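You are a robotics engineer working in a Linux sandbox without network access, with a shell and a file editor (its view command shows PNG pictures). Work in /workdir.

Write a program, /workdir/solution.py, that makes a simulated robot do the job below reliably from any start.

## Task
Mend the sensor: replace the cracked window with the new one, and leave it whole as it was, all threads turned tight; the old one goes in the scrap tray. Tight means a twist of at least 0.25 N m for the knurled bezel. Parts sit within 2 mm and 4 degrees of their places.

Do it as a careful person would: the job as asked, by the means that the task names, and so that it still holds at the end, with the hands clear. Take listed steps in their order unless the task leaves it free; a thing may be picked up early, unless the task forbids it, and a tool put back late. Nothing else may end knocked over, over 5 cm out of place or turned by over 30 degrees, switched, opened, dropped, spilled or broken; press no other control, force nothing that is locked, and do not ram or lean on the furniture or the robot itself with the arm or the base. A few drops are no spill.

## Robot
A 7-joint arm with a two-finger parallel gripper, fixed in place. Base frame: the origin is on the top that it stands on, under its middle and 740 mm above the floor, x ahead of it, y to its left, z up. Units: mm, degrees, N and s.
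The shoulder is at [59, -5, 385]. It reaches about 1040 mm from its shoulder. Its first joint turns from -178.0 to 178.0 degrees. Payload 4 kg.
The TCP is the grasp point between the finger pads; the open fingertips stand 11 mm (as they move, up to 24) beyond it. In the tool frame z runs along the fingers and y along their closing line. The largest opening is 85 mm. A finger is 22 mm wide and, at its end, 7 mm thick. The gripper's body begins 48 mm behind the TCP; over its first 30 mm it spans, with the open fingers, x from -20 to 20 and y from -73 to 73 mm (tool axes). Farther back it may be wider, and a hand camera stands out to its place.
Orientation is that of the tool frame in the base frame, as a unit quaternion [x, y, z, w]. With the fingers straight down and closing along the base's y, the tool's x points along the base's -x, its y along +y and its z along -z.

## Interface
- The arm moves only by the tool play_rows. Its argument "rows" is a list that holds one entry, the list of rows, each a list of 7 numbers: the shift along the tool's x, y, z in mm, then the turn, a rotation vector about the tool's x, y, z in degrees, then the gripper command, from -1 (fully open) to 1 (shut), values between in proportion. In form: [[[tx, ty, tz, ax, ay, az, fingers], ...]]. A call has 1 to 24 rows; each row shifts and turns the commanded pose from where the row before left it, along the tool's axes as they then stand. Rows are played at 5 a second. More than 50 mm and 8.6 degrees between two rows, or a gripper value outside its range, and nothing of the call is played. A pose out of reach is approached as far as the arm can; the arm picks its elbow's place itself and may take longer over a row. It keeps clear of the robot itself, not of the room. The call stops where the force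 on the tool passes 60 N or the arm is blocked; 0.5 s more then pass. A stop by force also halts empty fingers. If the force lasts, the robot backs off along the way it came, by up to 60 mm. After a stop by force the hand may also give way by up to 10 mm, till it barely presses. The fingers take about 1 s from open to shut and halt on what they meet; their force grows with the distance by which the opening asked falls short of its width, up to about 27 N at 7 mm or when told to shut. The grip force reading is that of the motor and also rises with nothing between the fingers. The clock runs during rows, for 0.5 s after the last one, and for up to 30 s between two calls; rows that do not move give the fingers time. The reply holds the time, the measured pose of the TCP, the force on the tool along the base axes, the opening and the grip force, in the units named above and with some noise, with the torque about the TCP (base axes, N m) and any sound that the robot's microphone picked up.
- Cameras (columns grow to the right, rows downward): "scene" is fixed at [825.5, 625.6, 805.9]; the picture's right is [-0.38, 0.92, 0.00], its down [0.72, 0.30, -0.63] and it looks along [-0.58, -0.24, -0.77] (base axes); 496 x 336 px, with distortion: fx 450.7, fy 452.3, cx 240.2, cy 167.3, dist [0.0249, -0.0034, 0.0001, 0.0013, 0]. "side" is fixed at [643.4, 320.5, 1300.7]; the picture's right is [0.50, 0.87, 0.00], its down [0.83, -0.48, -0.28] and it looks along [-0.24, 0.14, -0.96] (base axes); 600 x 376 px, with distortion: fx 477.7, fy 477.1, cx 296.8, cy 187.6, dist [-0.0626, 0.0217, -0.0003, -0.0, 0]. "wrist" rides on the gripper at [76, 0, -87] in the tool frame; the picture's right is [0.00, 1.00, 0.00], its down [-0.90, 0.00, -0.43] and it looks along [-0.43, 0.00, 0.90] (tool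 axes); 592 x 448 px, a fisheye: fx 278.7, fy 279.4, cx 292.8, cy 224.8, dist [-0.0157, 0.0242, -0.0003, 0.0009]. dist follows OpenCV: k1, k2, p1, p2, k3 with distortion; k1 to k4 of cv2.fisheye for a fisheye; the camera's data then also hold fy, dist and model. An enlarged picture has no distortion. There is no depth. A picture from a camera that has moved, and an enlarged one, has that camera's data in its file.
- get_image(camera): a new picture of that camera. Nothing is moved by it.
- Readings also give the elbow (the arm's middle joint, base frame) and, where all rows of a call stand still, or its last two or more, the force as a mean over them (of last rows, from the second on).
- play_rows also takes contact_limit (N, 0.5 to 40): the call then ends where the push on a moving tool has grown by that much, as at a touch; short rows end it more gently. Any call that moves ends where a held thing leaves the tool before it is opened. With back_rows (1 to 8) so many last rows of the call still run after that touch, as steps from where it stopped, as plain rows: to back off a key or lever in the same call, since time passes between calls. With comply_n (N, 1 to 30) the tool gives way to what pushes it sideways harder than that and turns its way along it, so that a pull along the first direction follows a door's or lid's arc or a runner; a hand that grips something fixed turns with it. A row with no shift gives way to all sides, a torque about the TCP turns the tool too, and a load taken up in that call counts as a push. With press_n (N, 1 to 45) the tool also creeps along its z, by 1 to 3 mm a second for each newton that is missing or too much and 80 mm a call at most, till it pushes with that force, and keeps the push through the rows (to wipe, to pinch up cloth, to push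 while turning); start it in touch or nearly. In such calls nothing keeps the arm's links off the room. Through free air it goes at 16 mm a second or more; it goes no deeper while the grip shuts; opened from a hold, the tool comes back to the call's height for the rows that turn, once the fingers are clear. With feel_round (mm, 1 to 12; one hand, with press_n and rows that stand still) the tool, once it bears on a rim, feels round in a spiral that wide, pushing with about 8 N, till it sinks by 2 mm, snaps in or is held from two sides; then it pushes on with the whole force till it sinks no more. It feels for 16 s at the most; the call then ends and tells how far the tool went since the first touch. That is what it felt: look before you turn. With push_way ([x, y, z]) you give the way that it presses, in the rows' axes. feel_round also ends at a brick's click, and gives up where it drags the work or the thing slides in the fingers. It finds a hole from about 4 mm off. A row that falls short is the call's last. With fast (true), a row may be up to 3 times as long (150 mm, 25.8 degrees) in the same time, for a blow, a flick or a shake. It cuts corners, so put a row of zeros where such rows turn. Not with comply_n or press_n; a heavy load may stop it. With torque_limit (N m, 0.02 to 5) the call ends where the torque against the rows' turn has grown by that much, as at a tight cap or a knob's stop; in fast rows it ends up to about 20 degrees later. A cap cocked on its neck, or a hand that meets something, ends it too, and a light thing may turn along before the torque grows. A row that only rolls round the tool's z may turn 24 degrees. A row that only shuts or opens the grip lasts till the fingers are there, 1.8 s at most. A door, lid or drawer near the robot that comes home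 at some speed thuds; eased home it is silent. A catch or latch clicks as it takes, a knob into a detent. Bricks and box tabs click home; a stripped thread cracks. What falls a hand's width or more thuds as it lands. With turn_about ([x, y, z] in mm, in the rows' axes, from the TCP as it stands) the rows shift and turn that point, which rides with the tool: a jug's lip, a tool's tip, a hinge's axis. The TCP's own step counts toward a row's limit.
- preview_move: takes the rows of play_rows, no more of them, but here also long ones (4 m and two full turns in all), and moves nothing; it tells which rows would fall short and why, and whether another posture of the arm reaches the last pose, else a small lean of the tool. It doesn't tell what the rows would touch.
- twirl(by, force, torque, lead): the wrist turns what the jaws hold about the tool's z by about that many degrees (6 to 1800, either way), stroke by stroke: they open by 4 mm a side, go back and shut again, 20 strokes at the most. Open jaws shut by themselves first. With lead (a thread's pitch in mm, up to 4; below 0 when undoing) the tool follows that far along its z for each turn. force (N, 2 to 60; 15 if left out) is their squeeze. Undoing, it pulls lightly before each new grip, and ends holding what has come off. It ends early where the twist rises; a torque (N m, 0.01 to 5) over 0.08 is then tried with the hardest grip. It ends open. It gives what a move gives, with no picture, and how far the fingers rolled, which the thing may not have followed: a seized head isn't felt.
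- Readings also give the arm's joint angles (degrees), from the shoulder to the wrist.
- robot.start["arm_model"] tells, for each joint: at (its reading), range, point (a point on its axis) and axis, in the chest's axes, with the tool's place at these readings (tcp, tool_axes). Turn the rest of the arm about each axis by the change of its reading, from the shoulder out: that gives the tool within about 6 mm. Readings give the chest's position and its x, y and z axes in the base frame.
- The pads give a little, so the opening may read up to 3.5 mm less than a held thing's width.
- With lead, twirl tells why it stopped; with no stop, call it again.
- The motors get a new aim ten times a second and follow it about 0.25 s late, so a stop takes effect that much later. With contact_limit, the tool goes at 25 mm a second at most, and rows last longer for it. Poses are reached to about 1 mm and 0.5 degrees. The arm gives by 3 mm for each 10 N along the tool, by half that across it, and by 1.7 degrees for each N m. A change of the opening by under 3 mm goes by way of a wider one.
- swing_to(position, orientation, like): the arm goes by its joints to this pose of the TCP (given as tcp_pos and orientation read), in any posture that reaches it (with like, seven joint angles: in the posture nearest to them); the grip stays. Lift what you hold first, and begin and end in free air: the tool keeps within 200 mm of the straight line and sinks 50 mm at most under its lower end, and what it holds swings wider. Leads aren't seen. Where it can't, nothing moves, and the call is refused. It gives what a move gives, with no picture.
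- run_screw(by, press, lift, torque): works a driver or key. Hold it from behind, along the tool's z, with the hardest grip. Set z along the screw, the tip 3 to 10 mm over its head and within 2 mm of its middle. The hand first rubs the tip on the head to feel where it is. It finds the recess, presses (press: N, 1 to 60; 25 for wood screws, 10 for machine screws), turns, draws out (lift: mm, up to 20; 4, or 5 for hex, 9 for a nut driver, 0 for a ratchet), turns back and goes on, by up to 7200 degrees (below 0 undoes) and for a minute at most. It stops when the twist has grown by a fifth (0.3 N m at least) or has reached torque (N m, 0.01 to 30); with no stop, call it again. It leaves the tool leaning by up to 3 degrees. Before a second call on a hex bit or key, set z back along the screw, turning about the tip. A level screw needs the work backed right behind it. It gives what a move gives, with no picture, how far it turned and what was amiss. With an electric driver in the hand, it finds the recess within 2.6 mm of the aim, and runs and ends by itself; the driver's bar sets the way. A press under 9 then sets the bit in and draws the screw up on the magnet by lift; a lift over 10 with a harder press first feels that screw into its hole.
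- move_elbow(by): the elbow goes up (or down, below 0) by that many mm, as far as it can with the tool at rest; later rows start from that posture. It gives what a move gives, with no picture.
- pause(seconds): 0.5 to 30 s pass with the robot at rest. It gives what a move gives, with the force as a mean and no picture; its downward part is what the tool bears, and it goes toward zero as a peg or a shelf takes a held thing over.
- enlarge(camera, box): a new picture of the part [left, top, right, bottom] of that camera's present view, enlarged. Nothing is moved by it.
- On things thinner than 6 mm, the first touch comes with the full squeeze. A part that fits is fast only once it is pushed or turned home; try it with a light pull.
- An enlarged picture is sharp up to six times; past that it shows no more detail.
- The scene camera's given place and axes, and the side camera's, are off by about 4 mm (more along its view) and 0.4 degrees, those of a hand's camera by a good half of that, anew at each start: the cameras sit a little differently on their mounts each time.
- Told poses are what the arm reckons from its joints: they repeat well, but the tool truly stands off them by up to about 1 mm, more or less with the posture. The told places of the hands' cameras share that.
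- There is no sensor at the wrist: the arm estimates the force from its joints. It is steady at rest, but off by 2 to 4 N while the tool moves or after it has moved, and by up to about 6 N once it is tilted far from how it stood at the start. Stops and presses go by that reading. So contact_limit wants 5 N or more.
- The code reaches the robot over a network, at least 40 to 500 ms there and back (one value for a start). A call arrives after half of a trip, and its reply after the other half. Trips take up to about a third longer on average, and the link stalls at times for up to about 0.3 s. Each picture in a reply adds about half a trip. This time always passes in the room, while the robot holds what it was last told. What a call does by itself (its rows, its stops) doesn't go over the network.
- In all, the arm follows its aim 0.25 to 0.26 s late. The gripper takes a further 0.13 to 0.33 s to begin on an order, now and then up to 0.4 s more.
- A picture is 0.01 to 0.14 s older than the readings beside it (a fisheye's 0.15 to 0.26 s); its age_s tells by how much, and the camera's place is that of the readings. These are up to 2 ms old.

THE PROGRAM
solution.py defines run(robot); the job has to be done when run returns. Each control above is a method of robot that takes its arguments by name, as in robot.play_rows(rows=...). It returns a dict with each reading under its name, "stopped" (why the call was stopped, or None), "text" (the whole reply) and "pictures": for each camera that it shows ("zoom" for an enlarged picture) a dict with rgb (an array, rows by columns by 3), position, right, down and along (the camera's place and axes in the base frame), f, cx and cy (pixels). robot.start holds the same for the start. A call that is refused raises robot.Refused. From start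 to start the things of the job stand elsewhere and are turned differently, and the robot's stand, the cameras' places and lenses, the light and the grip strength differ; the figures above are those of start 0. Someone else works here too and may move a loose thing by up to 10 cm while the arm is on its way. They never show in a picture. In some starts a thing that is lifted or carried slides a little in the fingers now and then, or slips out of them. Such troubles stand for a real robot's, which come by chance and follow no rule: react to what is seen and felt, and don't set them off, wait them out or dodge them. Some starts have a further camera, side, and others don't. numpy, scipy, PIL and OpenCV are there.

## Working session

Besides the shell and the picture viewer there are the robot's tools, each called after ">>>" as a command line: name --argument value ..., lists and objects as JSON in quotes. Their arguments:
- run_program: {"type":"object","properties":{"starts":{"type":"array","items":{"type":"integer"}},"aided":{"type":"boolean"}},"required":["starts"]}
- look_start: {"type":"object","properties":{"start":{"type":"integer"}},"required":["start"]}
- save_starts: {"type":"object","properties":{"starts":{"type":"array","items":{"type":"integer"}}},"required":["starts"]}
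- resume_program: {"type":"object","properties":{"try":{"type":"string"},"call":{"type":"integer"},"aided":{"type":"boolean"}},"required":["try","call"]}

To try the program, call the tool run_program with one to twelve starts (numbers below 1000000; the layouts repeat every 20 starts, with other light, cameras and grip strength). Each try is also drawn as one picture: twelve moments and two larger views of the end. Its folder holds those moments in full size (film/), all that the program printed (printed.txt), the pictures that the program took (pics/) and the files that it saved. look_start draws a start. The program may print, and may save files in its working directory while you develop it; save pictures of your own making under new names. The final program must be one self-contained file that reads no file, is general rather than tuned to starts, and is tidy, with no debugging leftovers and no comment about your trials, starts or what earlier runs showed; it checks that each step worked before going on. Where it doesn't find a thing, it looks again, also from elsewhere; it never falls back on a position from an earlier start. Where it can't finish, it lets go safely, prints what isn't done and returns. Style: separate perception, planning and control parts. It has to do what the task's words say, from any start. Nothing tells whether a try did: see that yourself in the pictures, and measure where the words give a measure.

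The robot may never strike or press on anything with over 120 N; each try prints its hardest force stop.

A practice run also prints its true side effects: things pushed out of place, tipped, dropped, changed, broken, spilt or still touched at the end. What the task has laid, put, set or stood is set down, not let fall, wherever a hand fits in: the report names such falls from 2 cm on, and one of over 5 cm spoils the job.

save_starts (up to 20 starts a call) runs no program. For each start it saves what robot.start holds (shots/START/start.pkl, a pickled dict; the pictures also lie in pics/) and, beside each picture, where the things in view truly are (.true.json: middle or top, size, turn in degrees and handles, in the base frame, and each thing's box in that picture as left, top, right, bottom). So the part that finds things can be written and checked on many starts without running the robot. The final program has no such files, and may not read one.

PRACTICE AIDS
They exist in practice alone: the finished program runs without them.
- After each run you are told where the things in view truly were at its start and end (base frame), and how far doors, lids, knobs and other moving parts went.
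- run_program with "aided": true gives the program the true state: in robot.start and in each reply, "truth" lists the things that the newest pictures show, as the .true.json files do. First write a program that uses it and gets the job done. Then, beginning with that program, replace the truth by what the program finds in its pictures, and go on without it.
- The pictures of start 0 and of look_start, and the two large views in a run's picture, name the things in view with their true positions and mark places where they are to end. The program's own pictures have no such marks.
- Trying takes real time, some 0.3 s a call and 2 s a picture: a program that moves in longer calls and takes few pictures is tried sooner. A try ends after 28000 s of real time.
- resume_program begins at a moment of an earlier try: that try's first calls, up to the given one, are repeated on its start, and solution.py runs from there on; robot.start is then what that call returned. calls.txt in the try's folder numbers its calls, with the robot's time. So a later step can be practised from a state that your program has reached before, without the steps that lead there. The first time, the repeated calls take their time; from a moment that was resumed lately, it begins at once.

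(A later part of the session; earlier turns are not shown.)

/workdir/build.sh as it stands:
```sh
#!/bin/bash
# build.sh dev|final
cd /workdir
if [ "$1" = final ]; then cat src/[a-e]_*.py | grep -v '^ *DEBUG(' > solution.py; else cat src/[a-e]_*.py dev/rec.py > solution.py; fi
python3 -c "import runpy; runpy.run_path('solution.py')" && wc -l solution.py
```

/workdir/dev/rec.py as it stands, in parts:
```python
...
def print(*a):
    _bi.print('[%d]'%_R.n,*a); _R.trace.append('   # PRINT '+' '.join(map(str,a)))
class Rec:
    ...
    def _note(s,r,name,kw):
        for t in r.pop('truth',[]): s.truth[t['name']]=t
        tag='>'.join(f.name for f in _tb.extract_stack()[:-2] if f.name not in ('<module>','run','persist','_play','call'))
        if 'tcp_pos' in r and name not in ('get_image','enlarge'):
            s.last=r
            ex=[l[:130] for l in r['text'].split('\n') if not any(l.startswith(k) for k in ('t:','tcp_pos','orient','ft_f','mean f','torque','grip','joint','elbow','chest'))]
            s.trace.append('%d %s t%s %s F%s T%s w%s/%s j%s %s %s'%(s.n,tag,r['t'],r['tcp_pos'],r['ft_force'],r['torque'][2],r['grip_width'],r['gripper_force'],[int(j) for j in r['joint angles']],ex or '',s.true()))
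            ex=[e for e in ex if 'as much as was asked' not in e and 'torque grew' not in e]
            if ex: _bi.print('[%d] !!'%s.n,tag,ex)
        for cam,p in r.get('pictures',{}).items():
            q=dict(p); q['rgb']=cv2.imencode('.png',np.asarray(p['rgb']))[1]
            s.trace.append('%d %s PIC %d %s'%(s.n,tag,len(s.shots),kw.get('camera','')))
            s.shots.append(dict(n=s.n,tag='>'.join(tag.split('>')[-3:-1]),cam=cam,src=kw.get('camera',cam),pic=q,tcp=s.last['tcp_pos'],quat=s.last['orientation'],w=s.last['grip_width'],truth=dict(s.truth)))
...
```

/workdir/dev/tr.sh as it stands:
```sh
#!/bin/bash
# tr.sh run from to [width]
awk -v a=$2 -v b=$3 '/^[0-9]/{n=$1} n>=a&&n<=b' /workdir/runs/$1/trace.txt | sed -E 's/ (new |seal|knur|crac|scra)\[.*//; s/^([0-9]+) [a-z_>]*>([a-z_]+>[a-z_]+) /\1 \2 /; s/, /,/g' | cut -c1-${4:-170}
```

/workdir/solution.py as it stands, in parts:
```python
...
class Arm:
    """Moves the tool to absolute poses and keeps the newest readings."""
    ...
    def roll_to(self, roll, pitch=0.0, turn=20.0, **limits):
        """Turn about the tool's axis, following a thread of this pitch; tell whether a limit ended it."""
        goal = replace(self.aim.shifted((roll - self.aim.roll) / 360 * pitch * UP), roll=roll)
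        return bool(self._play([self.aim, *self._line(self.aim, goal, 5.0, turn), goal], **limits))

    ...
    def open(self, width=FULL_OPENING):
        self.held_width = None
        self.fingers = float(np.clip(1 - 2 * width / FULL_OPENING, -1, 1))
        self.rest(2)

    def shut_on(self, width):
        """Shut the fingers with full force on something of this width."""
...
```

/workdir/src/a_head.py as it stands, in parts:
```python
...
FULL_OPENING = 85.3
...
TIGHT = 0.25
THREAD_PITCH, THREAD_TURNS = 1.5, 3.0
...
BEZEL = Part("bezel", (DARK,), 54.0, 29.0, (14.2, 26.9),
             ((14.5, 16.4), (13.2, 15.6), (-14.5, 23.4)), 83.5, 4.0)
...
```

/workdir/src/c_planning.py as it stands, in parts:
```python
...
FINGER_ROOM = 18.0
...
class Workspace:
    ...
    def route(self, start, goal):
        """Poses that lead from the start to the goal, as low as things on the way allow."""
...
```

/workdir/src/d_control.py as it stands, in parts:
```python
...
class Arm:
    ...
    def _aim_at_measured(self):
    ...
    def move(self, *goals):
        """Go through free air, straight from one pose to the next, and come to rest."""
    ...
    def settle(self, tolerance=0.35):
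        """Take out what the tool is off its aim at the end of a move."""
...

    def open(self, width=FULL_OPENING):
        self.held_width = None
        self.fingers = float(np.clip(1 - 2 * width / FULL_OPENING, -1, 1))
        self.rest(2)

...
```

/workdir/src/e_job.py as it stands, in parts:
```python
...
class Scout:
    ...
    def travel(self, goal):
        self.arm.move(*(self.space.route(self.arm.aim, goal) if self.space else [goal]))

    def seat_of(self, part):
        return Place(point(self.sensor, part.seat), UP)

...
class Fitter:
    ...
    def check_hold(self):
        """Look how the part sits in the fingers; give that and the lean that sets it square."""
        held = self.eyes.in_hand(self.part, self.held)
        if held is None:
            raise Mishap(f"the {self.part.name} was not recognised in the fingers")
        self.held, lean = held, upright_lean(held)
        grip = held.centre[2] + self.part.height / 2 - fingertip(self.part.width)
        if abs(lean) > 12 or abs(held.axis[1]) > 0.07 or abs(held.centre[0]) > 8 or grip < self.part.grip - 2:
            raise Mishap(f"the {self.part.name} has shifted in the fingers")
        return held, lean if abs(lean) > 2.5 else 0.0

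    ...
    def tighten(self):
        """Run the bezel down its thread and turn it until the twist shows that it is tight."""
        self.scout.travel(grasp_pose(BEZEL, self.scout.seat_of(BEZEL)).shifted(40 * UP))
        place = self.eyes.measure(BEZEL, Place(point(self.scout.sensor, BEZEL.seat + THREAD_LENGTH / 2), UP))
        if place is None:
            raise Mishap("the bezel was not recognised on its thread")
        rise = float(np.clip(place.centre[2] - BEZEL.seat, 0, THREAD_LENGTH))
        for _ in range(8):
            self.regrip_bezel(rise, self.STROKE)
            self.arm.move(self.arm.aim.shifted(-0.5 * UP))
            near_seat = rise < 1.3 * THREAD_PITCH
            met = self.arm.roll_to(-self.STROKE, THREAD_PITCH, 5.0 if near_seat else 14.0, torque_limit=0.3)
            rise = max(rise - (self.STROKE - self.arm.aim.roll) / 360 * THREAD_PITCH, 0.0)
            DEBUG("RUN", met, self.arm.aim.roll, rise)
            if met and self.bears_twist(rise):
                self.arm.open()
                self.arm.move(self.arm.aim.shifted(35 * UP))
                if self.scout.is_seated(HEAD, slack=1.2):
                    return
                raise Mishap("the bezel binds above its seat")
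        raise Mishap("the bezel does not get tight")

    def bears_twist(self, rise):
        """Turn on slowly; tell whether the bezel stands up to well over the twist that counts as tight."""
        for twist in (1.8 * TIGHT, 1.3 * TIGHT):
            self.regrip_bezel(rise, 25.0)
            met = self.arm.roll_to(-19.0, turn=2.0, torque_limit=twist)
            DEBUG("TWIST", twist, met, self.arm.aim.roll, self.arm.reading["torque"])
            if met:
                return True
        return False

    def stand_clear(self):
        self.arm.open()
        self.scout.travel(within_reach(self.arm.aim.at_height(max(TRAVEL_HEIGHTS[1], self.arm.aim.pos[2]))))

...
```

```bash
cd /workdir && for r in 005 006 007 008; do echo == $r; cut -c1-170 runs/${r}_start2/printed.txt; done | sed 's/, /,/g' | head -125
```

```text
== 005
back t 171.1 p [499.6,140.7,98.6] yaw 160.1 tilt 0.2 F [-1.8,0.1,-0.6] T [0.22,-0.23,0.04] w 67.6 0.1 j7 -28.4 [] [('knur',[500.0,140.0,88.0],[73.0,102.0],0.0
shut t 173.1 p [499.2,140.1,98.7] yaw 160.0 tilt 0.1 F [-2.09,0.05,-0.42] T [0.17,-0.26,-0.08] w 53.9 21.6 j7 -28.4 [] [('knur',[500.0,140.0,88.0],[73.0,102.0]
turn t 174.9 p [499.3,140.2,98.7] yaw 180.0 tilt 0.2 F [-0.28,0.66,-0.44] T [-0.05,0.29,0.09] w 53.9 22.0 j7 -14.6 [] [('knur',[500.0,140.0,88.0],[73.0,103.0],
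turn t 176.7 p [499.5,139.9,98.7] yaw -160.1 tilt 0.1 F [-0.93,0.09,1.41] T [0.08,0.09,0.04] w 53.9 21.4 j7 -0.9 [] [('knur',[500.0,140.0,88.0],[73.0,102.0],4
 pull t 178.3 p [499.3,140.2,99.8] yaw -160.2 tilt 0.3 F [-0.57,0.11,-2.08] T [-0.02,0.06,-0.06] w 53.9 21.4 j7 -1.2 [] [('knur',[500.0,140.0,89.0],[74.0,103.0
 pull t 179.9 p [499.4,140.2,102.2] yaw -160.2 tilt 0.2 F [-1.25,1.31,-2.35] T [-0.07,-0.1,-0.12] w 53.9 21.1 j7 -1.1 [] [('knur',[500.0,141.0,91.0],[76.0,106.
 rel t 181.5 p [499.3,139.9,98.6] yaw -160.2 tilt 0.3 F [-1.56,-0.84,0.46] T [0.15,-0.06,-0.04] w 53.9 21.4 j7 -1.0 [] [('knur',[500.0,140.0,88.0],[73.0,103.0]
turn t 183.2 p [499.3,139.8,98.6] yaw -140.4 tilt 0.3 F [-0.16,-2.23,1.51] T [0.58,0.2,0.05] w 53.9 22.1 j7 12.7 [] [('knur',[500.0,140.0,88.0],[73.0,103.0],6
turn t 185.0 p [499.5,139.7,98.6] yaw -120.0 tilt 0.3 F [-0.6,-0.28,2.21] T [-0.2,0.01,0.01] w 53.9 22.0 j7 26.8 [] [('knur',[500.0,140.0,88.0],[73.0,103.0],8
turn t 186.6 p [499.4,139.6,98.6] yaw -100.0 tilt 0.4 F [-0.02,-0.78,2.07] T [0.08,0.06,-0.05] w 53.9 21.3 j7 40.9 [] [('knur',[500.0,140.0,88.0],[73.0,103.0],
 pull t 188.1 p [499.5,139.6,99.0] yaw -100.0 tilt 0.5 F [-0.06,-1.8,0.9] T [0.09,0.01,-0.04] w 53.9 21.7 j7 40.9 [] [('knur',[500.0,140.0,88.0],[73.0,103.0],
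 pull t 189.7 p [499.4,139.9,101.7] yaw -100.0 tilt 0.4 F [-0.37,-1.99,0.26] T [-0.04,-0.11,-0.17] w 53.9 21.4 j7 41.0 [] [('knur',[500.0,140.0,91.0],[76.0,105
 rel t 191.3 p [499.6,139.8,98.7] yaw -100.0 tilt 0.3 F [-1.06,-0.03,2.28] T [-0.07,-0.11,0.17] w 53.9 21.1 j7 41.0 [] [('knur',[500.0,140.0,88.0],[73.0,103.0]
turn t 193.0 p [499.7,139.8,98.7] yaw -80.1 tilt 0.3 F [0.42,-1.39,0.17] T [0.11,-0.05,0.0] w 53.9 21.9 j7 55.3 [] [('knur',[500.0,140.0,88.0],[73.0,103.0],12
turn t 194.8 p [499.9,139.9,98.8] yaw -59.7 tilt 0.5 F [1.42,-2.91,-0.18] T [0.4,-0.06,0.08] w 53.9 21.4 j7 70.3 [] [('knur',[500.0,140.0,88.0],[73.0,103.0],1
 pull t 196.3 p [499.7,139.7,99.4] yaw -59.7 tilt 0.5 F [1.62,-2.76,-1.41] T [0.37,-0.09,-0.01] w 53.9 22.0 j7 70.3 [] [('knur',[500.0,140.0,88.0],[74.0,103.0]
 pull t 198.0 p [499.4,139.9,101.8] yaw -59.8 tilt 0.5 F [1.72,-1.03,-2.22] T [0.16,0.13,-0.17] w 53.9 21.7 j7 70.5 [] [('knur',[499.0,140.0,91.0],[76.0,106.0]
 rel t 199.6 p [499.7,139.9,98.9] yaw -59.8 tilt 0.5 F [1.56,-1.12,0.88] T [0.12,0.13,0.02] w 53.9 22.1 j7 70.3 [] [('knur',[500.0,140.0,88.0],[73.0,103.0],14
turn t 201.2 p [499.8,140.0,99.0] yaw -40.1 tilt 0.6 F [2.05,-0.57,0.03] T [0.0,0.17,-0.01] w 53.9 21.8 j7 85.5 [] [('knur',[500.0,140.0,88.0],[73.0,103.0],16
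turn t 202.7 p [500.1,140.3,99.0] yaw -20.1 tilt 0.4 F [1.36,-1.21,1.67] T [-0.06,-0.08,-0.03] w 53.9 21.4 j7 101.6 [] [('knur',[500.0,140.0,88.0],[73.0,103.0]
turn t 204.5 p [499.9,140.3,99.0] yaw 0.0 tilt 0.5 F [2.47,-2.19,-0.14] T [0.32,-0.04,0.23] w 53.9 22.0 j7 118.0 [] [('knur',[500.0,140.0,88.0],[73.0,103.0],-
 pull t 206.1 p [499.9,140.3,99.4] yaw -0.1 tilt 0.5 F [2.63,-2.29,-1.52] T [0.36,-0.1,0.2] w 53.9 21.6 j7 118.1 [] [('knur',[500.0,140.0,88.0],[73.0,103.0],-
 pull t 207.7 p [499.6,140.5,101.7] yaw 0.0 tilt 0.4 F [0.76,-0.25,-1.27] T [0.21,0.05,-0.15] w 53.9 21.5 j7 118.4 [] [('knur',[499.0,140.0,91.0],[76.0,106.0],
 rel t 209.3 p [499.8,140.3,98.7] yaw -0.1 tilt 0.5 F [0.0,0.9,0.63] T [-0.04,-0.08,0.09] w 53.9 21.8 j7 118.1 [] [('knur',[500.0,140.0,88.0],[73.0,103.0],-16
== 006
up t 211.5 p [499.3,139.7,139.5] yaw 0.0 tilt 0.5 F [-0.6,0.4,-0.7] T [0.13,-0.11,-0.14] w 53.9 21.8 j7 122.6 [] [('new ',[353.0,199.0,8.0],[0.0,16.0],13.0,0
zoom 4.74 times; it has an f,cx and cy of its own {'position': array([ 207.1,-426.4, 625.9]),'right': array([ 0.8042,-0.5944, 0.    ]),'down': array([-0.3306,-0.4
over t 216.1 p [468.9,9.9,34.2] yaw -29.7 tilt 0.5 F [-0.8,1.0,-1.0] T [0.19,-0.02,0.07] w 53.9 21.4 j7 98.5 [] [('new ',[353.0,199.0,8.0],[0.0,16.0],13.0,0)
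touch t 218.9 p [469.6,9.9,25.5] yaw -29.5 tilt 0.3 F [-0.7,0.2,-0.6] T [0.12,0.05,-0.08] w 53.9 21.4 j7 97.5 ["stopped in row 10: the force on the tool changed by 
zoom 2.16 times; it has an f,cx and cy of its own {'position': array([402.9, 47.1,113.3]),'right': array([4.939e-01,8.695e-01,5.000e-04]),'down': array([ 0.7855,-
zoom 3.98 times; it has an f,cx and cy of its own {'position': array([434.4,176.3,223.3]),'right': array([0.5019,0.8649,0.0009]),'down': array([ 0.7813,-0.4538, 
zoom 5.93 times; it has an f,cx and cy of its own {'position': array([ 207.1,-426.4, 625.9]),'right': array([ 0.8042,-0.5944, 0.    ]),'down': array([-0.3306,-0.4
at seal t 228.6 p [500.7,139.6,107.1] yaw -30.0 tilt 0.2 F [-1.2,0.1,-0.9] T [0.21,-0.16,0.1] w 60.0 0.1 j7 95.3 [] [('new ',[353.0,199.0,8.0],[0.0,16.0],13.0
grip45 t 231.6 p [500.8,139.8,107.0] yaw -30.0 tilt 0.3 F [-1.3,-0.34,-0.67] T [0.36,-0.17,-0.06] w 45.2 0.1 j7 95.2 [] [('new ',[353.0,199.0,8.0],[0.0,16.0],
grip41 t 233.6 p [500.8,139.7,107.0] yaw -30.0 tilt 0.3 F [-0.86,-0.77,-0.47] T [0.34,-0.2,-0.02] w 42.3 2.2 j7 95.2 [] [('new ',[353.0,199.0,8.0],[0.0,16.0],
grip37 t 235.5 p [500.8,139.7,107.0] yaw -30.0 tilt 0.3 F [-0.92,-0.74,-0.49] T [0.35,-0.16,0.05] w 42.3 12.6 j7 95.2 [] [('new ',[353.0,199.0,8.0],[0.0,16.0],
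grip0 t 237.1 p [500.8,139.7,107.0] yaw -30.0 tilt 0.3 F [-0.93,-0.79,-0.46] T [0.35,-0.19,0.04] w 42.3 21.1 j7 95.2 [] [('new ',[353.0,199.0,8.0],[0.0,16.0],
zoom 3.31 times; it has an f,cx and cy of its own {'position': array([434. ,177.6,195. ]),'right': array([5.016e-01,8.651e-01,8.000e-04]),'down': array([ 0.7813,-
up t 239.9 p [501.1,139.8,135.0] yaw -30.0 tilt 0.3 F [0.0,0.3,-0.7] T [0.18,0.07,-0.07] w 42.3 21.9 j7 97.2 [] [('new ',[353.0,199.0,8.0],[0.0,16.0],13.0,0)
zoom 5.93 times; it has an f,cx and cy of its own {'position': array([ 207.1,-426.4, 625.9]),'right': array([ 0.8042,-0.5944, 0.    ]),'down': array([-0.3306,-0.4
over t 244.2 p [560.4,9.4,34.7] yaw -29.9 tilt 0.5 F [-1.6,1.7,0.3] T [-0.16,-0.12,0.13] w 42.3 21.4 j7 111.1 [] [('new ',[353.0,199.0,8.0],[0.0,16.0],13.0,0
touch t 246.9 p [560.3,9.6,24.9] yaw -29.9 tilt 0.5 F [-1.4,-0.7,0.2] T [0.38,-0.06,0.14] w 42.3 21.3 j7 110.7 ["stopped in row 10: the force on the tool changed by
zoom 4.00 times; it has an f,cx and cy of its own {'position': array([494. , 47.8,148.2]),'right': array([ 5.000e-01, 8.661e-01,-7.000e-04]),'down': array([ 0.7842
zoom 3.97 times; it has an f,cx and cy of its own {'position': array([433.8,177.2,218.2]),'right': array([ 5.002e-01, 8.660e-01,-5.000e-04]),'down': array([ 0.784 
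at win t 255.7 p [499.2,140.5,103.9] yaw -29.9 tilt 0.5 F [-1.3,0.2,0.2] T [0.31,-0.1,0.22] w 51.6 0.1 j7 95.7 [] [('new ',[353.0,199.0,8.0],[0.0,16.0],13.0,
grip t 257.9 p [499.7,140.3,104.8] yaw -29.9 tilt 0.5 F [-1.24,-0.09,0.11] T [0.37,-0.12,0.14] w 33.6 21.7 j7 95.8 [] [('new ',[353.0,199.0,8.0],[0.0,16.0],13
zoom 3.32 times; it has an f,cx and cy of its own {'position': array([433.6,177.4,192.6]),'right': array([ 0.4994, 0.8664,-0.    ]),'down': array([ 0.7844,-0.452 
zoom 5.93 times; it has an f,cx and cy of its own {'position': array([ 207.1,-426.4, 625.9]),'right': array([ 0.8042,-0.5944, 0.    ]),'down': array([-0.3306,-0.4
up t 261.8 p [499.9,140.0,135.3] yaw -29.9 tilt 0.5 F [-1.0,-0.2,-1.0] T [0.25,-0.18,-0.16] w 33.6 22.1 j7 97.9 [] [('new ',[353.0,199.0,8.0],[0.0,16.0],13.0,
zoom 5.93 times; it has an f,cx and cy of its own {'position': array([ 207.1,-426.4, 625.9]),'right': array([ 0.8042,-0.5944, 0.    ]),'down': array([-0.3306,-0.4
over t 266.9 p [743.4,154.2,41.1] yaw -85.8 tilt 0.2 F [-1.0,-0.1,-1.6] T [0.22,-0.03,0.14] w 33.6 22.2 j7 73.0 [] [('new ',[353.0,199.0,8.0],[0.0,16.0],13.0,
touch t 269.1 p [743.9,154.6,36.7] yaw -85.8 tilt 0.0 F [-1.0,0.5,1.2] T [0.03,-0.08,0.02] w 33.6 21.8 j7 73.1 ["stopped in row 7: the force on the tool changed by 
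zoom 2.30 times; it has an f,cx and cy of its own {'position': array([735.4,230.8,227.4]),'right': array([0.9974,0.072 ,0.0026]),'down': array([ 0.0638,-0.9004, 
over t 275.5 p [498.3,140.7,125.3] yaw -30.2 tilt 0.5 F [0.6,-0.1,-0.5] T [0.36,0.28,-0.06] w 51.6 0.1 j7 97.6 [] [('new ',[353.0,199.0,8.0],[0.0,16.0],13.0,
zoom 3.99 times; it has an f,cx and cy of its own {'position': array([431.9,179. ,212.1]),'right': array([0.5067,0.8621,0.0013]),'down': array([ 0.7761,-0.4569, 
zoom 3.23 times; it has an f,cx and cy of its own {'position': array([498.3,141.2,211.6]),'right': array([0.5068,0.862 ,0.0013]),'down': array([ 0.7759,-0.4568, 
== 007
grip t 284.2 p [352.2,198.1,33.4] yaw -29.7 tilt 0.1 F [-0.31,0.44,0.78] T [0.25,-0.02,-0.05] w 33.9 21.7 j7 62.9 [] [('new ',[352.0,198.0,8.0],[0.0,16.0],13.
over t 288.5 p [499.8,139.6,116.4] yaw -29.7 tilt 0.1 F [-0.7,0.1,0.4] T [0.14,-0.15,0.02] w 33.9 21.2 j7 97.4 [] [('new ',[500.0,139.0,91.0],[83.0,99.0],13.0
touch t 291.2 p [499.8,139.8,105.6] yaw -29.7 tilt 0.1 F [-1.2,0.6,1.3] T [0.11,-0.13,0.12] w 33.9 21.4 j7 96.7 ["stopped in row 9: the force on the tool changed by
left t 294.1 p [499.9,140.9,140.2] yaw -29.7 tilt 0.1 F [-0.9,0.8,1.8] T [0.0,0.02,-0.02] w 55.7 0.0 j7 98.8 [] [('new ',[500.0,140.0,80.0],[72.0,88.0],13.0,
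grip t 299.5 p [558.5,10.1,24.4] yaw -29.5 tilt 0.2 F [-1.73,1.02,0.1] T [0.08,-0.24,-0.04] w 42.3 22.1 j7 111.3 [] [('seal',[559.0,10.0,6.0],[0.0,12.0],0.0,
over t 303.6 p [499.8,139.8,117.5] yaw -29.7 tilt 0.2 F [0.2,0.0,0.5] T [0.06,-0.11,0.16] w 42.3 22.0 j7 97.6 [] [('seal',[500.0,140.0,99.0],[93.0,105.0],0.0,
touch t 306.4 p [500.0,139.9,106.3] yaw -29.7 tilt 0.2 F [-0.2,-0.5,-0.4] T [0.23,0.13,0.19] w 42.3 21.7 j7 96.9 ["stopped in row 9: the force on the tool changed b
left t 309.4 p [499.2,140.2,140.5] yaw -29.7 tilt 0.0 F [-1.3,0.3,1.0] T [0.12,0.04,-0.08] w 76.3 0.0 j7 99.0 [] [('seal',[501.0,139.0,88.0],[82.0,94.0],0.0,
grip t 314.9 p [467.8,10.6,25.5] yaw -29.7 tilt 0.2 F [-0.27,0.22,0.4] T [0.35,-0.04,0.08] w 53.9 21.3 j7 98.7 [] [('knur',[469.0,10.0,15.0],[0.0,29.0],170.0,
over t 318.9 p [498.9,139.9,124.2] yaw -0.3 tilt 0.2 F [-1.9,1.2,-0.7] T [-0.02,-0.09,-0.07] w 53.9 21.0 j7 121.1 [] [('knur',[500.0,140.0,113.0],[98.0,128.0],
touch t 323.7 p [498.8,140.0,98.8] yaw -0.3 tilt 0.2 F [-1.4,-0.3,0.9] T [0.24,-0.11,0.12] w 53.9 21.6 j7 119.1 ["stopped in row 20: the force on the tool changed b
turn t 325.8 p [499.5,140.9,98.5] yaw -60.0 tilt 0.3 F [-3.55,2.22,0.22] T [-0.02,-0.02,0.0] w 53.9 21.5 j7 78.9 [] [('knur',[500.0,140.0,88.0],[73.0,102.0],1
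turn t 328.3 p [500.4,140.9,98.4] yaw -120.0 tilt 0.3 F [-2.31,2.91,0.43] T [0.21,-0.2,0.09] w 53.9 21.8 j7 36.0 [] [('knur',[500.0,140.0,87.0],[73.0,102.0],8
turn t 330.5 p [501.2,139.8,98.1] yaw -179.7 tilt 0.1 F [-0.12,1.13,0.13] T [0.17,0.11,0.09] w 53.9 21.5 j7 -5.7 [] [('knur',[500.0,140.0,87.0],[72.0,102.0],2
turn t 332.4 p [500.4,138.7,97.8] yaw 119.9 tilt 0.1 F [-1.12,-1.85,3.51] T [0.05,0.09,0.1] w 53.9 22.1 j7 -48.3 [] [('knur',[500.0,140.0,87.0],[72.0,101.0],-
regrip t 341.7 p [500.6,140.2,97.2] yaw 0.3 tilt 0.2 F [0.16,-0.73,1.25] T [0.19,0.15,-0.11] w 53.9 21.4 j7 113.3 [] [('knur',[500.0,140.0,87.0],[72.0,101.0],
turn t 343.7 p [500.2,139.5,96.7] yaw -60.0 tilt 0.3 F [-1.99,-2.44,1.29] T [0.08,0.0,0.04] w 53.6 21.2 j7 77.8 [] [('knur',[500.0,140.0,87.0],[72.0,101.0],-1
turn t 345.8 p [499.7,139.6,96.4] yaw -119.9 tilt 0.1 F [-3.53,-1.92,1.15] T [0.23,-0.15,0.05] w 53.6 21.7 j7 34.6 [] [('knur',[500.0,140.0,86.0],[72.0,101.0],
turn t 348.0 p [499.5,139.7,96.1] yaw 179.8 tilt 0.3 F [-2.83,-1.9,2.24] T [0.35,0.29,0.08] w 53.6 21.4 j7 -7.3 [] [('knur',[500.0,140.0,86.0],[71.0,101.0],13
turn t 350.0 p [499.7,140.0,95.9] yaw 119.9 tilt 0.2 F [-4.58,-1.95,2.18] T [0.15,0.03,0.12] w 53.6 21.3 j7 -50.2 [] [('knur',[500.0,140.0,86.0],[71.0,100.0],
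regrip t 359.3 p [500.7,140.1,95.3] yaw 0.3 tilt 0.1 F [-1.03,0.37,-0.29] T [0.32,0.03,-0.04] w 52.8 21.8 j7 112.8 [] [('knur',[500.0,140.0,86.0],[71.0,100.0],
turn t 361.4 p [500.4,139.3,94.9] yaw -60.1 tilt 0.3 F [-1.68,-1.94,0.89] T [-0.02,0.42,0.2] w 52.8 22.2 j7 77.2 [] [('knur',[500.0,140.0,86.0],[71.0,100.0],1
turn t 363.6 p [499.6,139.3,94.6] yaw -119.8 tilt 0.4 F [-2.22,-0.93,1.76] T [-0.03,0.31,0.05] w 52.8 22.5 j7 34.5 [] [('knur',[500.0,140.0,85.0],[71.0,100.0],
turn t 365.8 p [499.3,139.7,94.3] yaw -179.9 tilt 0.5 F [-2.6,-2.21,1.43] T [0.0,-0.04,0.02] w 52.8 21.4 j7 -7.2 [] [('knur',[500.0,140.0,85.0],[70.0,100.0],-
turn t 367.7 p [499.5,140.3,94.0] yaw 120.3 tilt 0.1 F [-5.63,-1.43,3.43] T [0.16,-0.15,0.26] w 52.8 21.8 j7 -50.0 [] [('knur',[500.0,140.0,85.0],[70.0,99.0],
regrip t 377.0 p [500.2,140.1,93.6] yaw 0.3 tilt 0.1 F [-0.54,-0.36,-0.79] T [-0.14,-0.03,0.07] w 53.9 21.8 j7 114.1 [] [('knur',[500.0,140.0,85.0],[70.0,99.0]
turn t 379.4 p [500.1,139.7,93.1] yaw -59.9 tilt 0.3 F [-2.72,-2.0,0.6] T [0.34,-0.28,0.08] w 53.6 21.6 j7 76.0 [] [('knur',[500.0,140.0,85.0],[70.0,99.0],138
turn t 381.6 p [499.7,139.7,92.8] yaw -119.9 tilt 0.3 F [-1.78,-3.36,-0.08] T [0.11,-0.14,0.1] w 53.6 21.7 j7 33.2 [] [('knur',[500.0,140.0,84.0],[70.0,99.0],
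turn t 383.8 p [499.6,139.9,92.4] yaw -180.0 tilt 0.2 F [-1.41,-2.97,2.03] T [0.0,0.32,0.03] w 53.6 21.7 j7 -8.4 [] [('knur',[500.0,140.0,84.0],[69.0,99.0],18
turn t 386.2 p [500.0,140.0,92.0] yaw 120.0 tilt 0.3 F [-2.82,-3.61,1.01] T [0.53,-0.03,0.16] w 53.6 21.5 j7 -51.2 [] [('knur',[500.0,140.0,84.0],[69.0,98.0],
regrip t 395.6 p [501.0,140.1,91.5] yaw 0.2 tilt 0.2 F [-0.93,0.36,0.55] T [-0.27,-0.01,0.06] w 53.9 22.1 j7 111.2 [] [('knur',[500.0,140.0,84.0],[69.0,98.0],
turn t 397.6 p [500.3,139.3,91.1] yaw -60.0 tilt 0.1 F [-1.73,-2.22,0.37] T [-0.02,0.36,0.0] w 53.9 21.5 j7 73.6 [] [('knur',[500.0,140.0,84.0],[69.0,98.0],-1
turn t 400.2 p [499.8,139.1,90.4] yaw -119.7 tilt 0.1 F [-2.35,-3.8,2.13] T [0.52,0.38,0.04] w 53.9 21.5 j7 30.8 [] [('knur',[500.0,140.0,83.0],[69.0,98.0],-1
turn t 401.7 p [502.5,141.9,90.7] yaw -143.6 tilt 0.0 F [0.1,0.9,2.8] T [0.48,0.11,-0.21] w 53.1 20.9 j7 14.2 ['stopped in row 4: the torque grew by the amount aske
pause t 403.4 p [502.0,141.6,90.6] yaw -143.2 tilt 0.1 F [-0.02,2.12,2.8] T [0.47,0.2,-0.2] w 53.1 20.4 j7 14.5 [] [('knur',[500.0,140.0,83.0],[69.0,98.0],-17
== 008
turn -122 t 401.8 p [499.7,139.4,90.5] yaw -122.3 tilt 0.3 F [-2.74,-4.45,0.87] T [0.22,-0.35,-0.18] w 53.9 21.7 j7 29.2 [] [('knur',[500.0,140.0,83.0],[69.0,9
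turn -124 t 403.4 p [500.0,140.0,90.5] yaw -124.1 tilt 0.2 F [-2.4,-4.59,1.34] T [0.29,0.11,-0.18] w 53.6 21.8 j7 27.9 [] [('knur',[500.0,140.0,83.0],[69.0,98.
turn -126 t 405.0 p [500.3,140.4,90.6] yaw -126.1 tilt 0.4 F [-1.53,-2.73,1.38] T [0.01,-0.27,0.05] w 53.6 20.9 j7 26.6 [] [('knur',[500.0,140.0,83.0],[69.0,98
turn -128 t 406.5 p [500.6,140.8,90.5] yaw -127.7 tilt 0.3 F [-1.76,-1.6,0.36] T [0.27,0.04,0.02] w 53.6 21.3 j7 25.4 [] [('knur',[500.0,140.0,83.0],[69.0,98.0
turn -130 t 408.9 p [500.6,140.8,90.7] yaw -129.9 tilt 0.3 F [-1.29,0.08,1.1] T [0.18,0.23,0.2] w 53.1 20.6 j7 23.8 [] [('knur',[500.0,140.0,83.0],[69.0,98.0],
turn -132 t 410.4 p [500.7,140.8,90.9] yaw -132.1 tilt 0.3 F [-1.24,0.13,1.26] T [0.19,0.1,0.43] w 53.1 20.5 j7 22.3 [] [('knur',[500.0,140.0,83.0],[69.0,98.0]
turn -134 t 412.0 p [500.7,140.8,91.2] yaw -133.8 tilt 0.4 F [-0.68,0.46,2.01] T [0.09,-0.41,-0.15] w 53.1 20.3 j7 21.1 [] [('knur',[500.0,140.0,83.0],[69.0,98
turn -136 t 413.6 p [500.7,140.8,91.3] yaw -136.0 tilt 0.4 F [-0.64,0.23,1.88] T [0.05,-0.23,0.12] w 53.1 21.1 j7 19.7 [] [('knur',[500.0,140.0,83.0],[69.0,98.
turn -138 t 415.2 p [500.7,140.8,91.5] yaw -137.5 tilt 0.5 F [0.37,-0.63,1.77] T [-0.13,0.01,0.39] w 53.1 21.0 j7 18.6 [] [('knur',[500.0,140.0,83.0],[69.0,98.
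turn -140 t 416.9 p [500.7,140.8,91.5] yaw -139.7 tilt 0.4 F [-0.24,-0.63,2.52] T [0.48,0.42,-0.15] w 53.1 21.0 j7 17.0 [] [('knur',[500.0,140.0,83.0],[69.0,98
turn -142 t 418.4 p [500.7,140.6,91.7] yaw -141.6 tilt 0.3 F [-0.25,-0.72,1.23] T [0.74,0.22,0.33] w 53.1 20.7 j7 15.7 [] [('knur',[500.0,140.0,83.0],[69.0,98.
turn -144 t 420.2 p [500.7,140.6,91.7] yaw -143.6 tilt 0.2 F [0.5,-0.38,1.26] T [0.5,0.29,-0.11] w 53.6 20.7 j7 14.3 [] [('knur',[500.0,140.0,83.0],[69.0,98.0]
turn -146 t 422.5 p [500.6,140.5,91.4] yaw -145.8 tilt 0.3 F [1.33,-0.19,0.92] T [-0.26,-0.01,-0.06] w 53.6 21.4 j7 12.8 [] [('knur',[500.0,140.0,83.0],[69.0,9
turn -148 t 424.0 p [500.6,140.4,91.3] yaw -147.6 tilt 0.3 F [0.37,0.46,1.03] T [0.5,0.33,0.08] w 53.6 21.8 j7 11.6 [] [('knur',[500.0,140.0,83.0],[69.0,98.0],
turn -150 t 425.6 p [501.2,140.8,91.3] yaw -149.7 tilt 0.2 F [-1.04,-0.47,0.72] T [0.53,0.27,0.08] w 53.9 21.1 j7 10.0 [] [('knur',[500.0,140.0,83.0],[69.0,98.
turn -152 t 427.2 p [502.1,141.1,91.3] yaw -151.5 tilt 0.3 F [1.87,-2.23,1.38] T [-0.05,-0.1,0.19] w 53.9 22.0 j7 8.8 [] [('knur',[500.0,140.0,83.0],[69.0,98.0
turn -154 t 428.8 p [501.4,140.5,91.2] yaw -153.9 tilt 0.4 F [1.71,-1.11,-0.15] T [0.3,0.26,0.18] w 53.9 21.7 j7 7.2 [] [('knur',[500.0,140.0,83.0],[69.0,98.0]
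turn -156 t 430.3 p [501.1,140.4,91.2] yaw -156.0 tilt 0.3 F [1.85,-2.93,0.39] T [0.14,-0.03,-0.11] w 53.9 21.7 j7 5.7 [] [('knur',[500.0,140.0,83.0],[69.0,98.
turn -158 t 431.9 p [501.1,140.3,91.2] yaw -158.0 tilt 0.3 F [1.98,-3.42,0.93] T [0.33,-0.01,-0.17] w 53.6 21.1 j7 4.3 [] [('knur',[500.0,140.0,83.0],[69.0,98.
turn -160 t 433.4 p [501.6,140.5,91.2] yaw -160.1 tilt 0.4 F [2.7,-3.97,0.86] T [0.56,0.08,0.05] w 53.6 20.8 j7 2.9 [] [('knur',[500.0,140.0,83.0],[69.0,98.0],
turn -162 t 435.0 p [502.1,140.6,91.4] yaw -162.1 tilt 0.4 F [3.66,-3.68,0.29] T [0.58,0.15,-0.01] w 53.1 20.5 j7 1.6 [] [('knur',[500.0,140.0,83.0],[69.0,98.0
turn -164 t 436.7 p [501.6,140.5,91.5] yaw -164.1 tilt 0.3 F [1.33,-2.61,0.66] T [0.44,-0.07,0.25] w 52.8 20.5 j7 0.2 [] [('knur',[500.0,140.0,83.0],[69.0,98.0
turn -166 t 438.3 p [500.8,140.1,91.5] yaw -165.7 tilt 0.3 F [0.14,-2.66,0.56] T [-0.03,-0.12,0.46] w 53.1 20.1 j7 -0.9 [] [('knur',[500.0,140.0,83.0],[69.0,98
turn -168 t 439.9 p [501.1,140.1,91.4] yaw -167.6 tilt 0.3 F [1.88,-3.29,0.27] T [0.22,-0.05,-0.1] w 53.1 20.6 j7 -2.2 [] [('knur',[500.0,140.0,83.0],[69.0,98.
turn -170 t 441.5 p [502.0,140.3,91.2] yaw -169.7 tilt 0.1 F [1.93,-2.79,0.92] T [0.19,0.02,0.21] w 53.6 21.3 j7 -3.6 [] [('knur',[500.0,140.0,83.0],[69.0,98.0
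turn -172 t 443.1 p [502.1,140.2,91.1] yaw -171.6 tilt 0.2 F [2.9,-2.86,-0.2] T [-0.08,-0.19,-0.04] w 53.6 21.0 j7 -4.9 [] [('knur',[500.0,140.0,83.0],[69.0,98
open t 445.5 p [501.9,140.2,91.0] yaw -171.6 tilt 0.2 F [-0.93,-0.24,-0.37] T [-0.06,0.01,0.06] w 67.9 0.1 j7 -5.0 [] [('knur',[500.0,140.0,83.0],[69.0,98.0],
```

```bash
cd /workdir && cat > dev/x_twist.py <<'E'
def run(robot):
    arm=Arm(robot); arm.fingers=1.0; arm.held_width=54
    Y=lambda:robot.truth['knurled bezel']['yaw']
    def T(n,tag):
        v=[robot.pause(seconds=0.5)["torque"][2] for _ in range(n)]
        print(tag,'roll %.1f'%arm.aim.roll,'yaw',Y(),'T %.2f +- %.2f'%(np.mean(v),np.std(v)),'grip',arm.reading['gripper_force'])
    arm.roll_to(arm.aim.roll-8,1.5,2.0); T(4,'start')
    for k in range(16):
        arm.roll_to(arm.aim.roll-1.5,1.5); T(6,'step')
    arm.open(72); T(6,'open')
    arm.roll_to(25)
    for tq in (0.3,0.45,0.7):
        r=robot.twirl(by=60,force=30,torque=tq,lead=1.5); print('twirl',tq,Y(),r['stopped'],r['tcp_pos'],r['joint angles'][6])
E
cat src/[a-e]_*.py dev/x_twist.py dev/rec.py > solution.py
```

```text
(no output)
```

>>> resume_program --try "017_start21" --call 230 --aided true

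```text
start 21: the program ran to its end; ended at 624 s after 128 calls; force stops 0; side effects: none; picture: runs/019_start21/film.png
truly, at the start (base frame, mm): new window middle [446.0, 279.0, 8.0], turned -138.0 degrees; seal ring middle [550.0, 190.0, 88.0], turned 0.0 degrees; knurled bezel middle [550.0, 190.0, 83.0], turned 0.0 degrees; cracked window middle [550.0, 190.0, 80.0], turned 0.0 degrees; scrap tray inside top [763.0, 105.0, 4.0], turned -24.0 degrees
truly, at the end (base frame, mm): new window middle [550.0, 190.0, 80.0], turned -107.0 degrees; seal ring middle [550.0, 189.0, 88.0], turned 75.0 degrees; knurled bezel middle [550.0, 190.0, 83.0], turned -111.0 degrees; cracked window middle [761.0, 104.0, 12.0], turned 83.0 degrees; scrap tray inside top [763.0, 105.0, 4.0], turned -24.0 degrees; scrap tray middle [763.0, 105.0, 14.0], turned -24.0 degrees; service leaflet middle [522.0, 495.0, 133.0], turned -18.0 degrees
[5] start roll -99.9 yaw -97.0 T 0.12 +- 0.14 grip 41.2
[12] step roll -101.4 yaw -98.0 T -0.02 +- 0.13 grip 40.8
[19] step roll -102.9 yaw -99.0 T 0.03 +- 0.11 grip 41.3
[26] step roll -104.4 yaw -101.0 T 0.10 +- 0.11 grip 41.6
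[33] step roll -105.9 yaw -101.0 T 0.12 +- 0.11 grip 40.2
[40] step roll -107.4 yaw -102.0 T 0.02 +- 0.11 grip 40.5
[47] step roll -108.9 yaw -102.0 T -0.00 +- 0.07 grip 39.4
[54] step roll -110.4 yaw -102.0 T 0.00 +- 0.07 grip 39.5
[61] step roll -111.9 yaw -104.0 T 0.04 +- 0.07 grip 39.3
[68] step roll -113.4 yaw -105.0 T -0.05 +- 0.11 grip 38.9
[75] step roll -114.9 yaw -106.0 T 0.01 +- 0.07 grip 39.7
[82] step roll -116.4 yaw -107.0 T 0.03 +- 0.12 grip 39.2
[89] step roll -117.9 yaw -109.0 T 0.06 +- 0.09 grip 39.4
[96] step roll -119.4 yaw -110.0 T 0.01 +- 0.37 grip 39.1
[103] step roll -120.9 yaw -110.0 T 0.42 +- 0.34 grip 39.4
[110] step roll -122.4 yaw -111.0 T 0.39 +- 0.40 grip 39.4
[117] step roll -123.9 yaw -111.0 T 0.66 +- 0.28 grip 39.9
[124] open roll -123.9 yaw -111.0 T 0.16 +- 0.07 grip 0.1
[126] !! _run_module_as_main>_run_code ['fingers rolled: 0.0', 'strokes: 2', 'stopped: the twist at the wrist rose to the torque asked for']
[126] twirl 0.3 -111.0 the twist at the wrist rose to the torque asked for [549.5, 189.5, 92.8] -22.7
[127] !! _run_module_as_main>_run_code ['fingers rolled: 10.0', 'strokes: 2', 'stopped: the twist at the wrist rose to the torque asked for']
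[127] twirl 0.45 -111.0 the twist at the wrist rose to the torque asked for [549.6, 189.7, 92.8] -33.6
[128] !! _run_module_as_main>_run_code ['fingers rolled: 60.0', 'strokes: 3']
[128] twirl 0.7 -111.0 None [550.0, 190.5, 92.9] -65.7
```

```bash
cd /workdir && dev/tr.sh 017_start21 34 38 120; cat > dev/x_twist.py <<'E'
def run(robot):
    arm=Arm(robot)
    Y=lambda:robot.truth['knurled bezel']['yaw']
    def T(n):
        v=[robot.pause(seconds=0.5)["torque"][2] for _ in range(n)]
        return '%.0f:%.2f~%.2f'%(Y(),np.mean(v),np.std(v))
    arm.open(72); o=[T(8)]; arm.shut_on(54); o+=[T(8)]
    for k in range(12):
        arm.roll_to(arm.aim.roll+0.7,1.5); o+=[T(8)]
    print(' '.join(o))
E
cat src/[a-e]_*.py dev/x_twist.py dev/rec.py > solution.py
```

```text
34 regrip_bezel>feel t57.2 [549.2,189.6,93.2] F[-1.6,0.6,2.6] T-0.07 w72.4/0.1 j[57,72,71,91,-72,72,-91] 
35 shut_on>rest t59.2 [549.7,189.4,93.7] F[-2.1,-0.8,1.5] T-0.23 w53.6/41.5 j[57,72,71,91,-72,72,-91] 
36 unscrew>roll_to t64.4 [549.4,190.2,94.7] F[2.5,-3.5,0.4] T-0.01 w53.6/41.0 j[10,52,-17,89,21,40,125] 
37 open>rest t65.8 [549.2,189.7,94.6] F[-2.0,0.3,0.0] T0.08 w71.6/0.0 j[10,52,-17,89,21,40,125] 
38 regrip_bezel>move t66.8 [549.2,189.7,94.6] F[-2.1,0.3,0.1] T0.1 w71.6/0.0 j[10,52,-17,89,21,40,125] 
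```

>>> resume_program --try "017_start21" --call 35 --aided true

```text
start 21: the program ran to its end; ended at 201 s after 126 calls; force stops 0; side effects: window bezel is still touched; picture: runs/020_start21/film.png
truly, at the start (base frame, mm): new window middle [446.0, 279.0, 8.0], turned -138.0 degrees; seal ring middle [550.0, 190.0, 88.0], turned 0.0 degrees; knurled bezel middle [550.0, 190.0, 83.0], turned 0.0 degrees; cracked window middle [550.0, 190.0, 80.0], turned 0.0 degrees; scrap tray inside top [763.0, 105.0, 4.0], turned -24.0 degrees
truly, at the end (base frame, mm): new window middle [446.0, 279.0, 8.0], turned -138.0 degrees; seal ring middle [550.0, 190.0, 88.0], turned 0.0 degrees; knurled bezel middle [550.0, 190.0, 83.0], turned 12.0 degrees; cracked window middle [550.0, 190.0, 80.0], turned 0.0 degrees; scrap tray inside top [763.0, 105.0, 4.0], turned -24.0 degrees; scrap tray middle [763.0, 105.0, 14.0], turned -24.0 degrees; service leaflet middle [522.0, 495.0, 133.0], turned -18.0 degrees
[126] 0:0.11~0.04 2:-0.07~0.22 3:0.13~0.21 4:0.13~0.13 5:0.05~0.12 5:0.08~0.15 6:-0.01~0.21 7:0.06~0.08 8:0.15~0.09 8:-0.01~0.21 9:0.13~0.11 10:0.11~0.14 11:0.02~0.15 11:-0.03~0.14
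```

>>> resume_program --try "017_start21" --call 239 --aided true

```text
start 21: the program ran to its end; ended at 596 s after 126 calls; force stops 0; side effects: window bezel is still touched; picture: runs/021_start21/film.png
truly, at the start (base frame, mm): new window middle [446.0, 279.0, 8.0], turned -138.0 degrees; seal ring middle [550.0, 190.0, 88.0], turned 0.0 degrees; knurled bezel middle [550.0, 190.0, 83.0], turned 0.0 degrees; cracked window middle [550.0, 190.0, 80.0], turned 0.0 degrees; scrap tray inside top [763.0, 105.0, 4.0], turned -24.0 degrees
truly, at the end (base frame, mm): new window middle [550.0, 190.0, 80.0], turned -107.0 degrees; seal ring middle [550.0, 189.0, 88.0], turned 75.0 degrees; knurled bezel middle [550.0, 190.0, 83.0], turned -112.0 degrees; cracked window middle [761.0, 104.0, 12.0], turned 83.0 degrees; scrap tray inside top [763.0, 105.0, 4.0], turned -24.0 degrees; scrap tray middle [763.0, 105.0, 14.0], turned -24.0 degrees; service leaflet middle [522.0, 495.0, 133.0], turned -18.0 degrees
[126] -112:-0.06~0.04 -112:0.12~0.38 -112:0.16~0.43 -112:0.22~0.37 -111:0.18~0.31 -111:0.16~0.36 -111:-0.09~0.32 -112:0.19~0.38 -112:0.38~0.34 -112:0.32~0.43 -112:0.27~0.56 -112:0.38~0.47 -112:0.12~0.39 -112:0.11~0.48
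```

```bash
cd /workdir && python3 - <<'E'
p='src/d_control.py'; s=open(p).read()
assert 'raise_elbow' not in s
s=s.replace('''    def open(self, width=FULL_OPENING):
''','''    def raise_elbow(self):
        """Bring the elbow back up if rolling the wrist has swung it aside."""
        if abs(self.reading["joint angles"][2]) > 20:
            self.reading = self.robot.move_elbow(by=300.0)

    def twist(self, torque):
        """Turn what is between the fingers clockwise; tell whether it stood up to the torque. Ends open."""
        self.reading = self.robot.twirl(by=40.0, force=30.0, torque=torque, lead=THREAD_PITCH)
        reached = "rose to the torque" in (self.reading["stopped"] or "")
        self._aim_at_measured()
        self.open()
        return reached

    def open(self, width=FULL_OPENING):
''')
open(p,'w').write(s)
p='src/e_job.py'; s=open(p).read()
s=s.replace('''        self.arm.move(*(self.space.route(self.arm.aim, goal) if self.space else [goal]))
''','''        self.arm.move(*(self.space.route(self.arm.aim, goal) if self.space else [goal]))
        if not self.arm.held_width:
            self.arm.raise_elbow()
''')
old=s[s.index("    def bears_twist(self, rise):"):s.index("    def stand_clear(self):")]
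new='''    def bears_twist(self):
        """Tell whether the bezel stands up to well over the twist that counts as tight."""
        self.arm.open(BEZEL.width + FINGER_ROOM)
        self.arm.roll_to(25.0)
        self.arm.settle(0.6)
        return any(self.arm.twist(factor * TIGHT) for factor in (1.8, 1.3))

'''
s=s.replace(old,new)
s=s.replace('''            if met and self.bears_twist(rise):
                self.arm.open()
''','''            if met and self.bears_twist():
''')
s=s.replace("grip < self.part.grip - 2:","grip < self.part.grip - 3.5:")
open(p,'w').write(s)
p='dev/rec.py'; s=open(p).read()
s=s.replace("and 'torque grew' not in e]","and 'torque grew' not in e and name not in ('move_elbow',) and not (name=='twirl' and e.startswith(('fingers','strokes','stopped: the twist')))]")
open(p,'w').write(s)
E
./build.sh dev
```

```text
1420 solution.py
```

>>> run_program --starts '[0,4,23,33]' --aided true

```text
start 0: the program ran to its end; ended at 405 s after 217 calls; force stops 0; side effects: none; picture: runs/022_start0/film.png
truly, at the start (base frame, mm): new window middle [274.0, 655.0, 8.0], turned -69.0 degrees; seal ring middle [254.0, 453.0, 88.0], turned 45.0 degrees; knurled bezel middle [254.0, 453.0, 83.0], turned 45.0 degrees; cracked window middle [254.0, 453.0, 80.0], turned 45.0 degrees; scrap tray inside top [413.0, 495.0, 4.0], turned 37.0 degrees
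truly, at the end (base frame, mm): new window middle [255.0, 453.0, 80.0], turned 0.0 degrees; seal ring middle [255.0, 453.0, 88.0], turned 59.0 degrees; knurled bezel middle [254.0, 453.0, 83.0], turned -50.0 degrees; cracked window middle [416.0, 496.0, 12.0], turned 122.0 degrees; scrap tray inside top [413.0, 495.0, 4.0], turned 37.0 degrees; scrap tray middle [413.0, 495.0, 14.0], turned 37.0 degrees; service leaflet middle [84.0, 702.0, 133.0], turned 46.0 degrees; wipe carton middle [473.0, 898.0, 30.0], turned 37.0 degrees
[217] The window is replaced, the bezel is tight and the old window lies in the tray.

start 4: the program ran to its end; ended at 465 s after 258 calls; force stops 0; side effects: none; picture: runs/022_start4/film.png
truly, at the start (base frame, mm): new window middle [377.0, 324.0, 8.0], turned -91.0 degrees; seal ring middle [550.0, 190.0, 88.0], turned 0.0 degrees; knurled bezel middle [550.0, 190.0, 83.0], turned 0.0 degrees; cracked window middle [550.0, 190.0, 80.0], turned 0.0 degrees; scrap tray inside top [771.0, 234.0, 4.0], turned 39.0 degrees; service leaflet middle [568.0, 506.0, 133.0], turned -4.0 degrees; scrap tray middle [771.0, 234.0, 14.0], turned 39.0 degrees
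truly, at the end (base frame, mm): new window middle [550.0, 190.0, 80.0], turned -87.0 degrees; seal ring middle [550.0, 190.0, 88.0], turned 9.0 degrees; knurled bezel middle [550.0, 190.0, 83.0], turned -97.0 degrees; cracked window middle [772.0, 230.0, 12.0], turned 28.0 degrees; scrap tray inside top [771.0, 234.0, 4.0], turned 39.0 degrees; scrap tray middle [771.0, 234.0, 14.0], turned 39.0 degrees; wipe carton middle [1020.0, 350.0, 30.0], turned -8.0 degrees; service leaflet middle [568.0, 506.0, 133.0], turned -4.0 degrees; bezel carton middle [920.0, 520.0, 30.0], turned 3.0 degrees
[258] The window is replaced, the bezel is tight and the old window lies in the tray.

start 23: the program ran to its end; ended at 483 s after 227 calls; force stops 0; side effects: none; picture: runs/022_start23/film.png
truly, at the start (base frame, mm): new window middle [172.0, 760.0, 8.0], turned 39.0 degrees; seal ring middle [190.0, 550.0, 88.0], turned -90.0 degrees; knurled bezel middle [190.0, 550.0, 83.0], turned -90.0 degrees; cracked window middle [190.0, 550.0, 80.0], turned -90.0 degrees; scrap tray inside top [92.0, 347.0, 4.0], turned -125.0 degrees; scrap tray middle [92.0, 347.0, 14.0], turned -125.0 degrees; service leaflet middle [406.0, 617.0, 133.0], turned -96.0 degrees
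truly, at the end (base frame, mm): new window middle [191.0, 550.0, 80.0], turned 34.0 degrees; seal ring middle [191.0, 550.0, 88.0], turned -90.0 degrees; knurled bezel middle [190.0, 550.0, 83.0], turned 170.0 degrees; cracked window middle [96.0, 349.0, 12.0], turned -112.0 degrees; scrap tray inside top [92.0, 347.0, 4.0], turned -125.0 degrees; scrap tray middle [92.0, 347.0, 14.0], turned -125.0 degrees; wipe carton middle [350.0, 80.0, 30.0], turned -98.0 degrees; service leaflet middle [406.0, 617.0, 133.0], turned -96.0 degrees
[227] The window is replaced, the bezel is tight and the old window lies in the tray.

start 33: the program ran to its end; ended at 428 s after 201 calls; force stops 0; side effects: none; picture: runs/022_start33/film.png
truly, at the start (base frame, mm): new window middle [543.0, -53.0, 8.0], turned 115.0 degrees; seal ring middle [500.0, 90.0, 88.0], turned 0.0 degrees; knurled bezel middle [500.0, 90.0, 83.0], turned 0.0 degrees; cracked window middle [500.0, 90.0, 80.0], turned 0.0 degrees; scrap tray inside top [784.0, 115.0, 4.0], turned 9.0 degrees; scrap tray middle [784.0, 115.0, 14.0], turned 9.0 degrees
truly, at the end (base frame, mm): new window middle [501.0, 90.0, 80.0], turned 133.0 degrees; seal ring middle [501.0, 90.0, 88.0], turned -15.0 degrees; knurled bezel middle [500.0, 90.0, 83.0], turned -99.0 degrees; cracked window middle [788.0, 116.0, 12.0], turned 56.0 degrees; scrap tray inside top [784.0, 115.0, 4.0], turned 9.0 degrees; scrap tray middle [784.0, 115.0, 14.0], turned 9.0 degrees; wipe carton middle [970.0, 250.0, 30.0], turned -8.0 degrees; bezel carton middle [870.0, 420.0, 30.0], turned 3.0 degrees; service leaflet middle [509.0, 395.0, 133.0], turned 10.0 degrees
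[201] The window is replaced, the bezel is tight and the old window lies in the tray.
```

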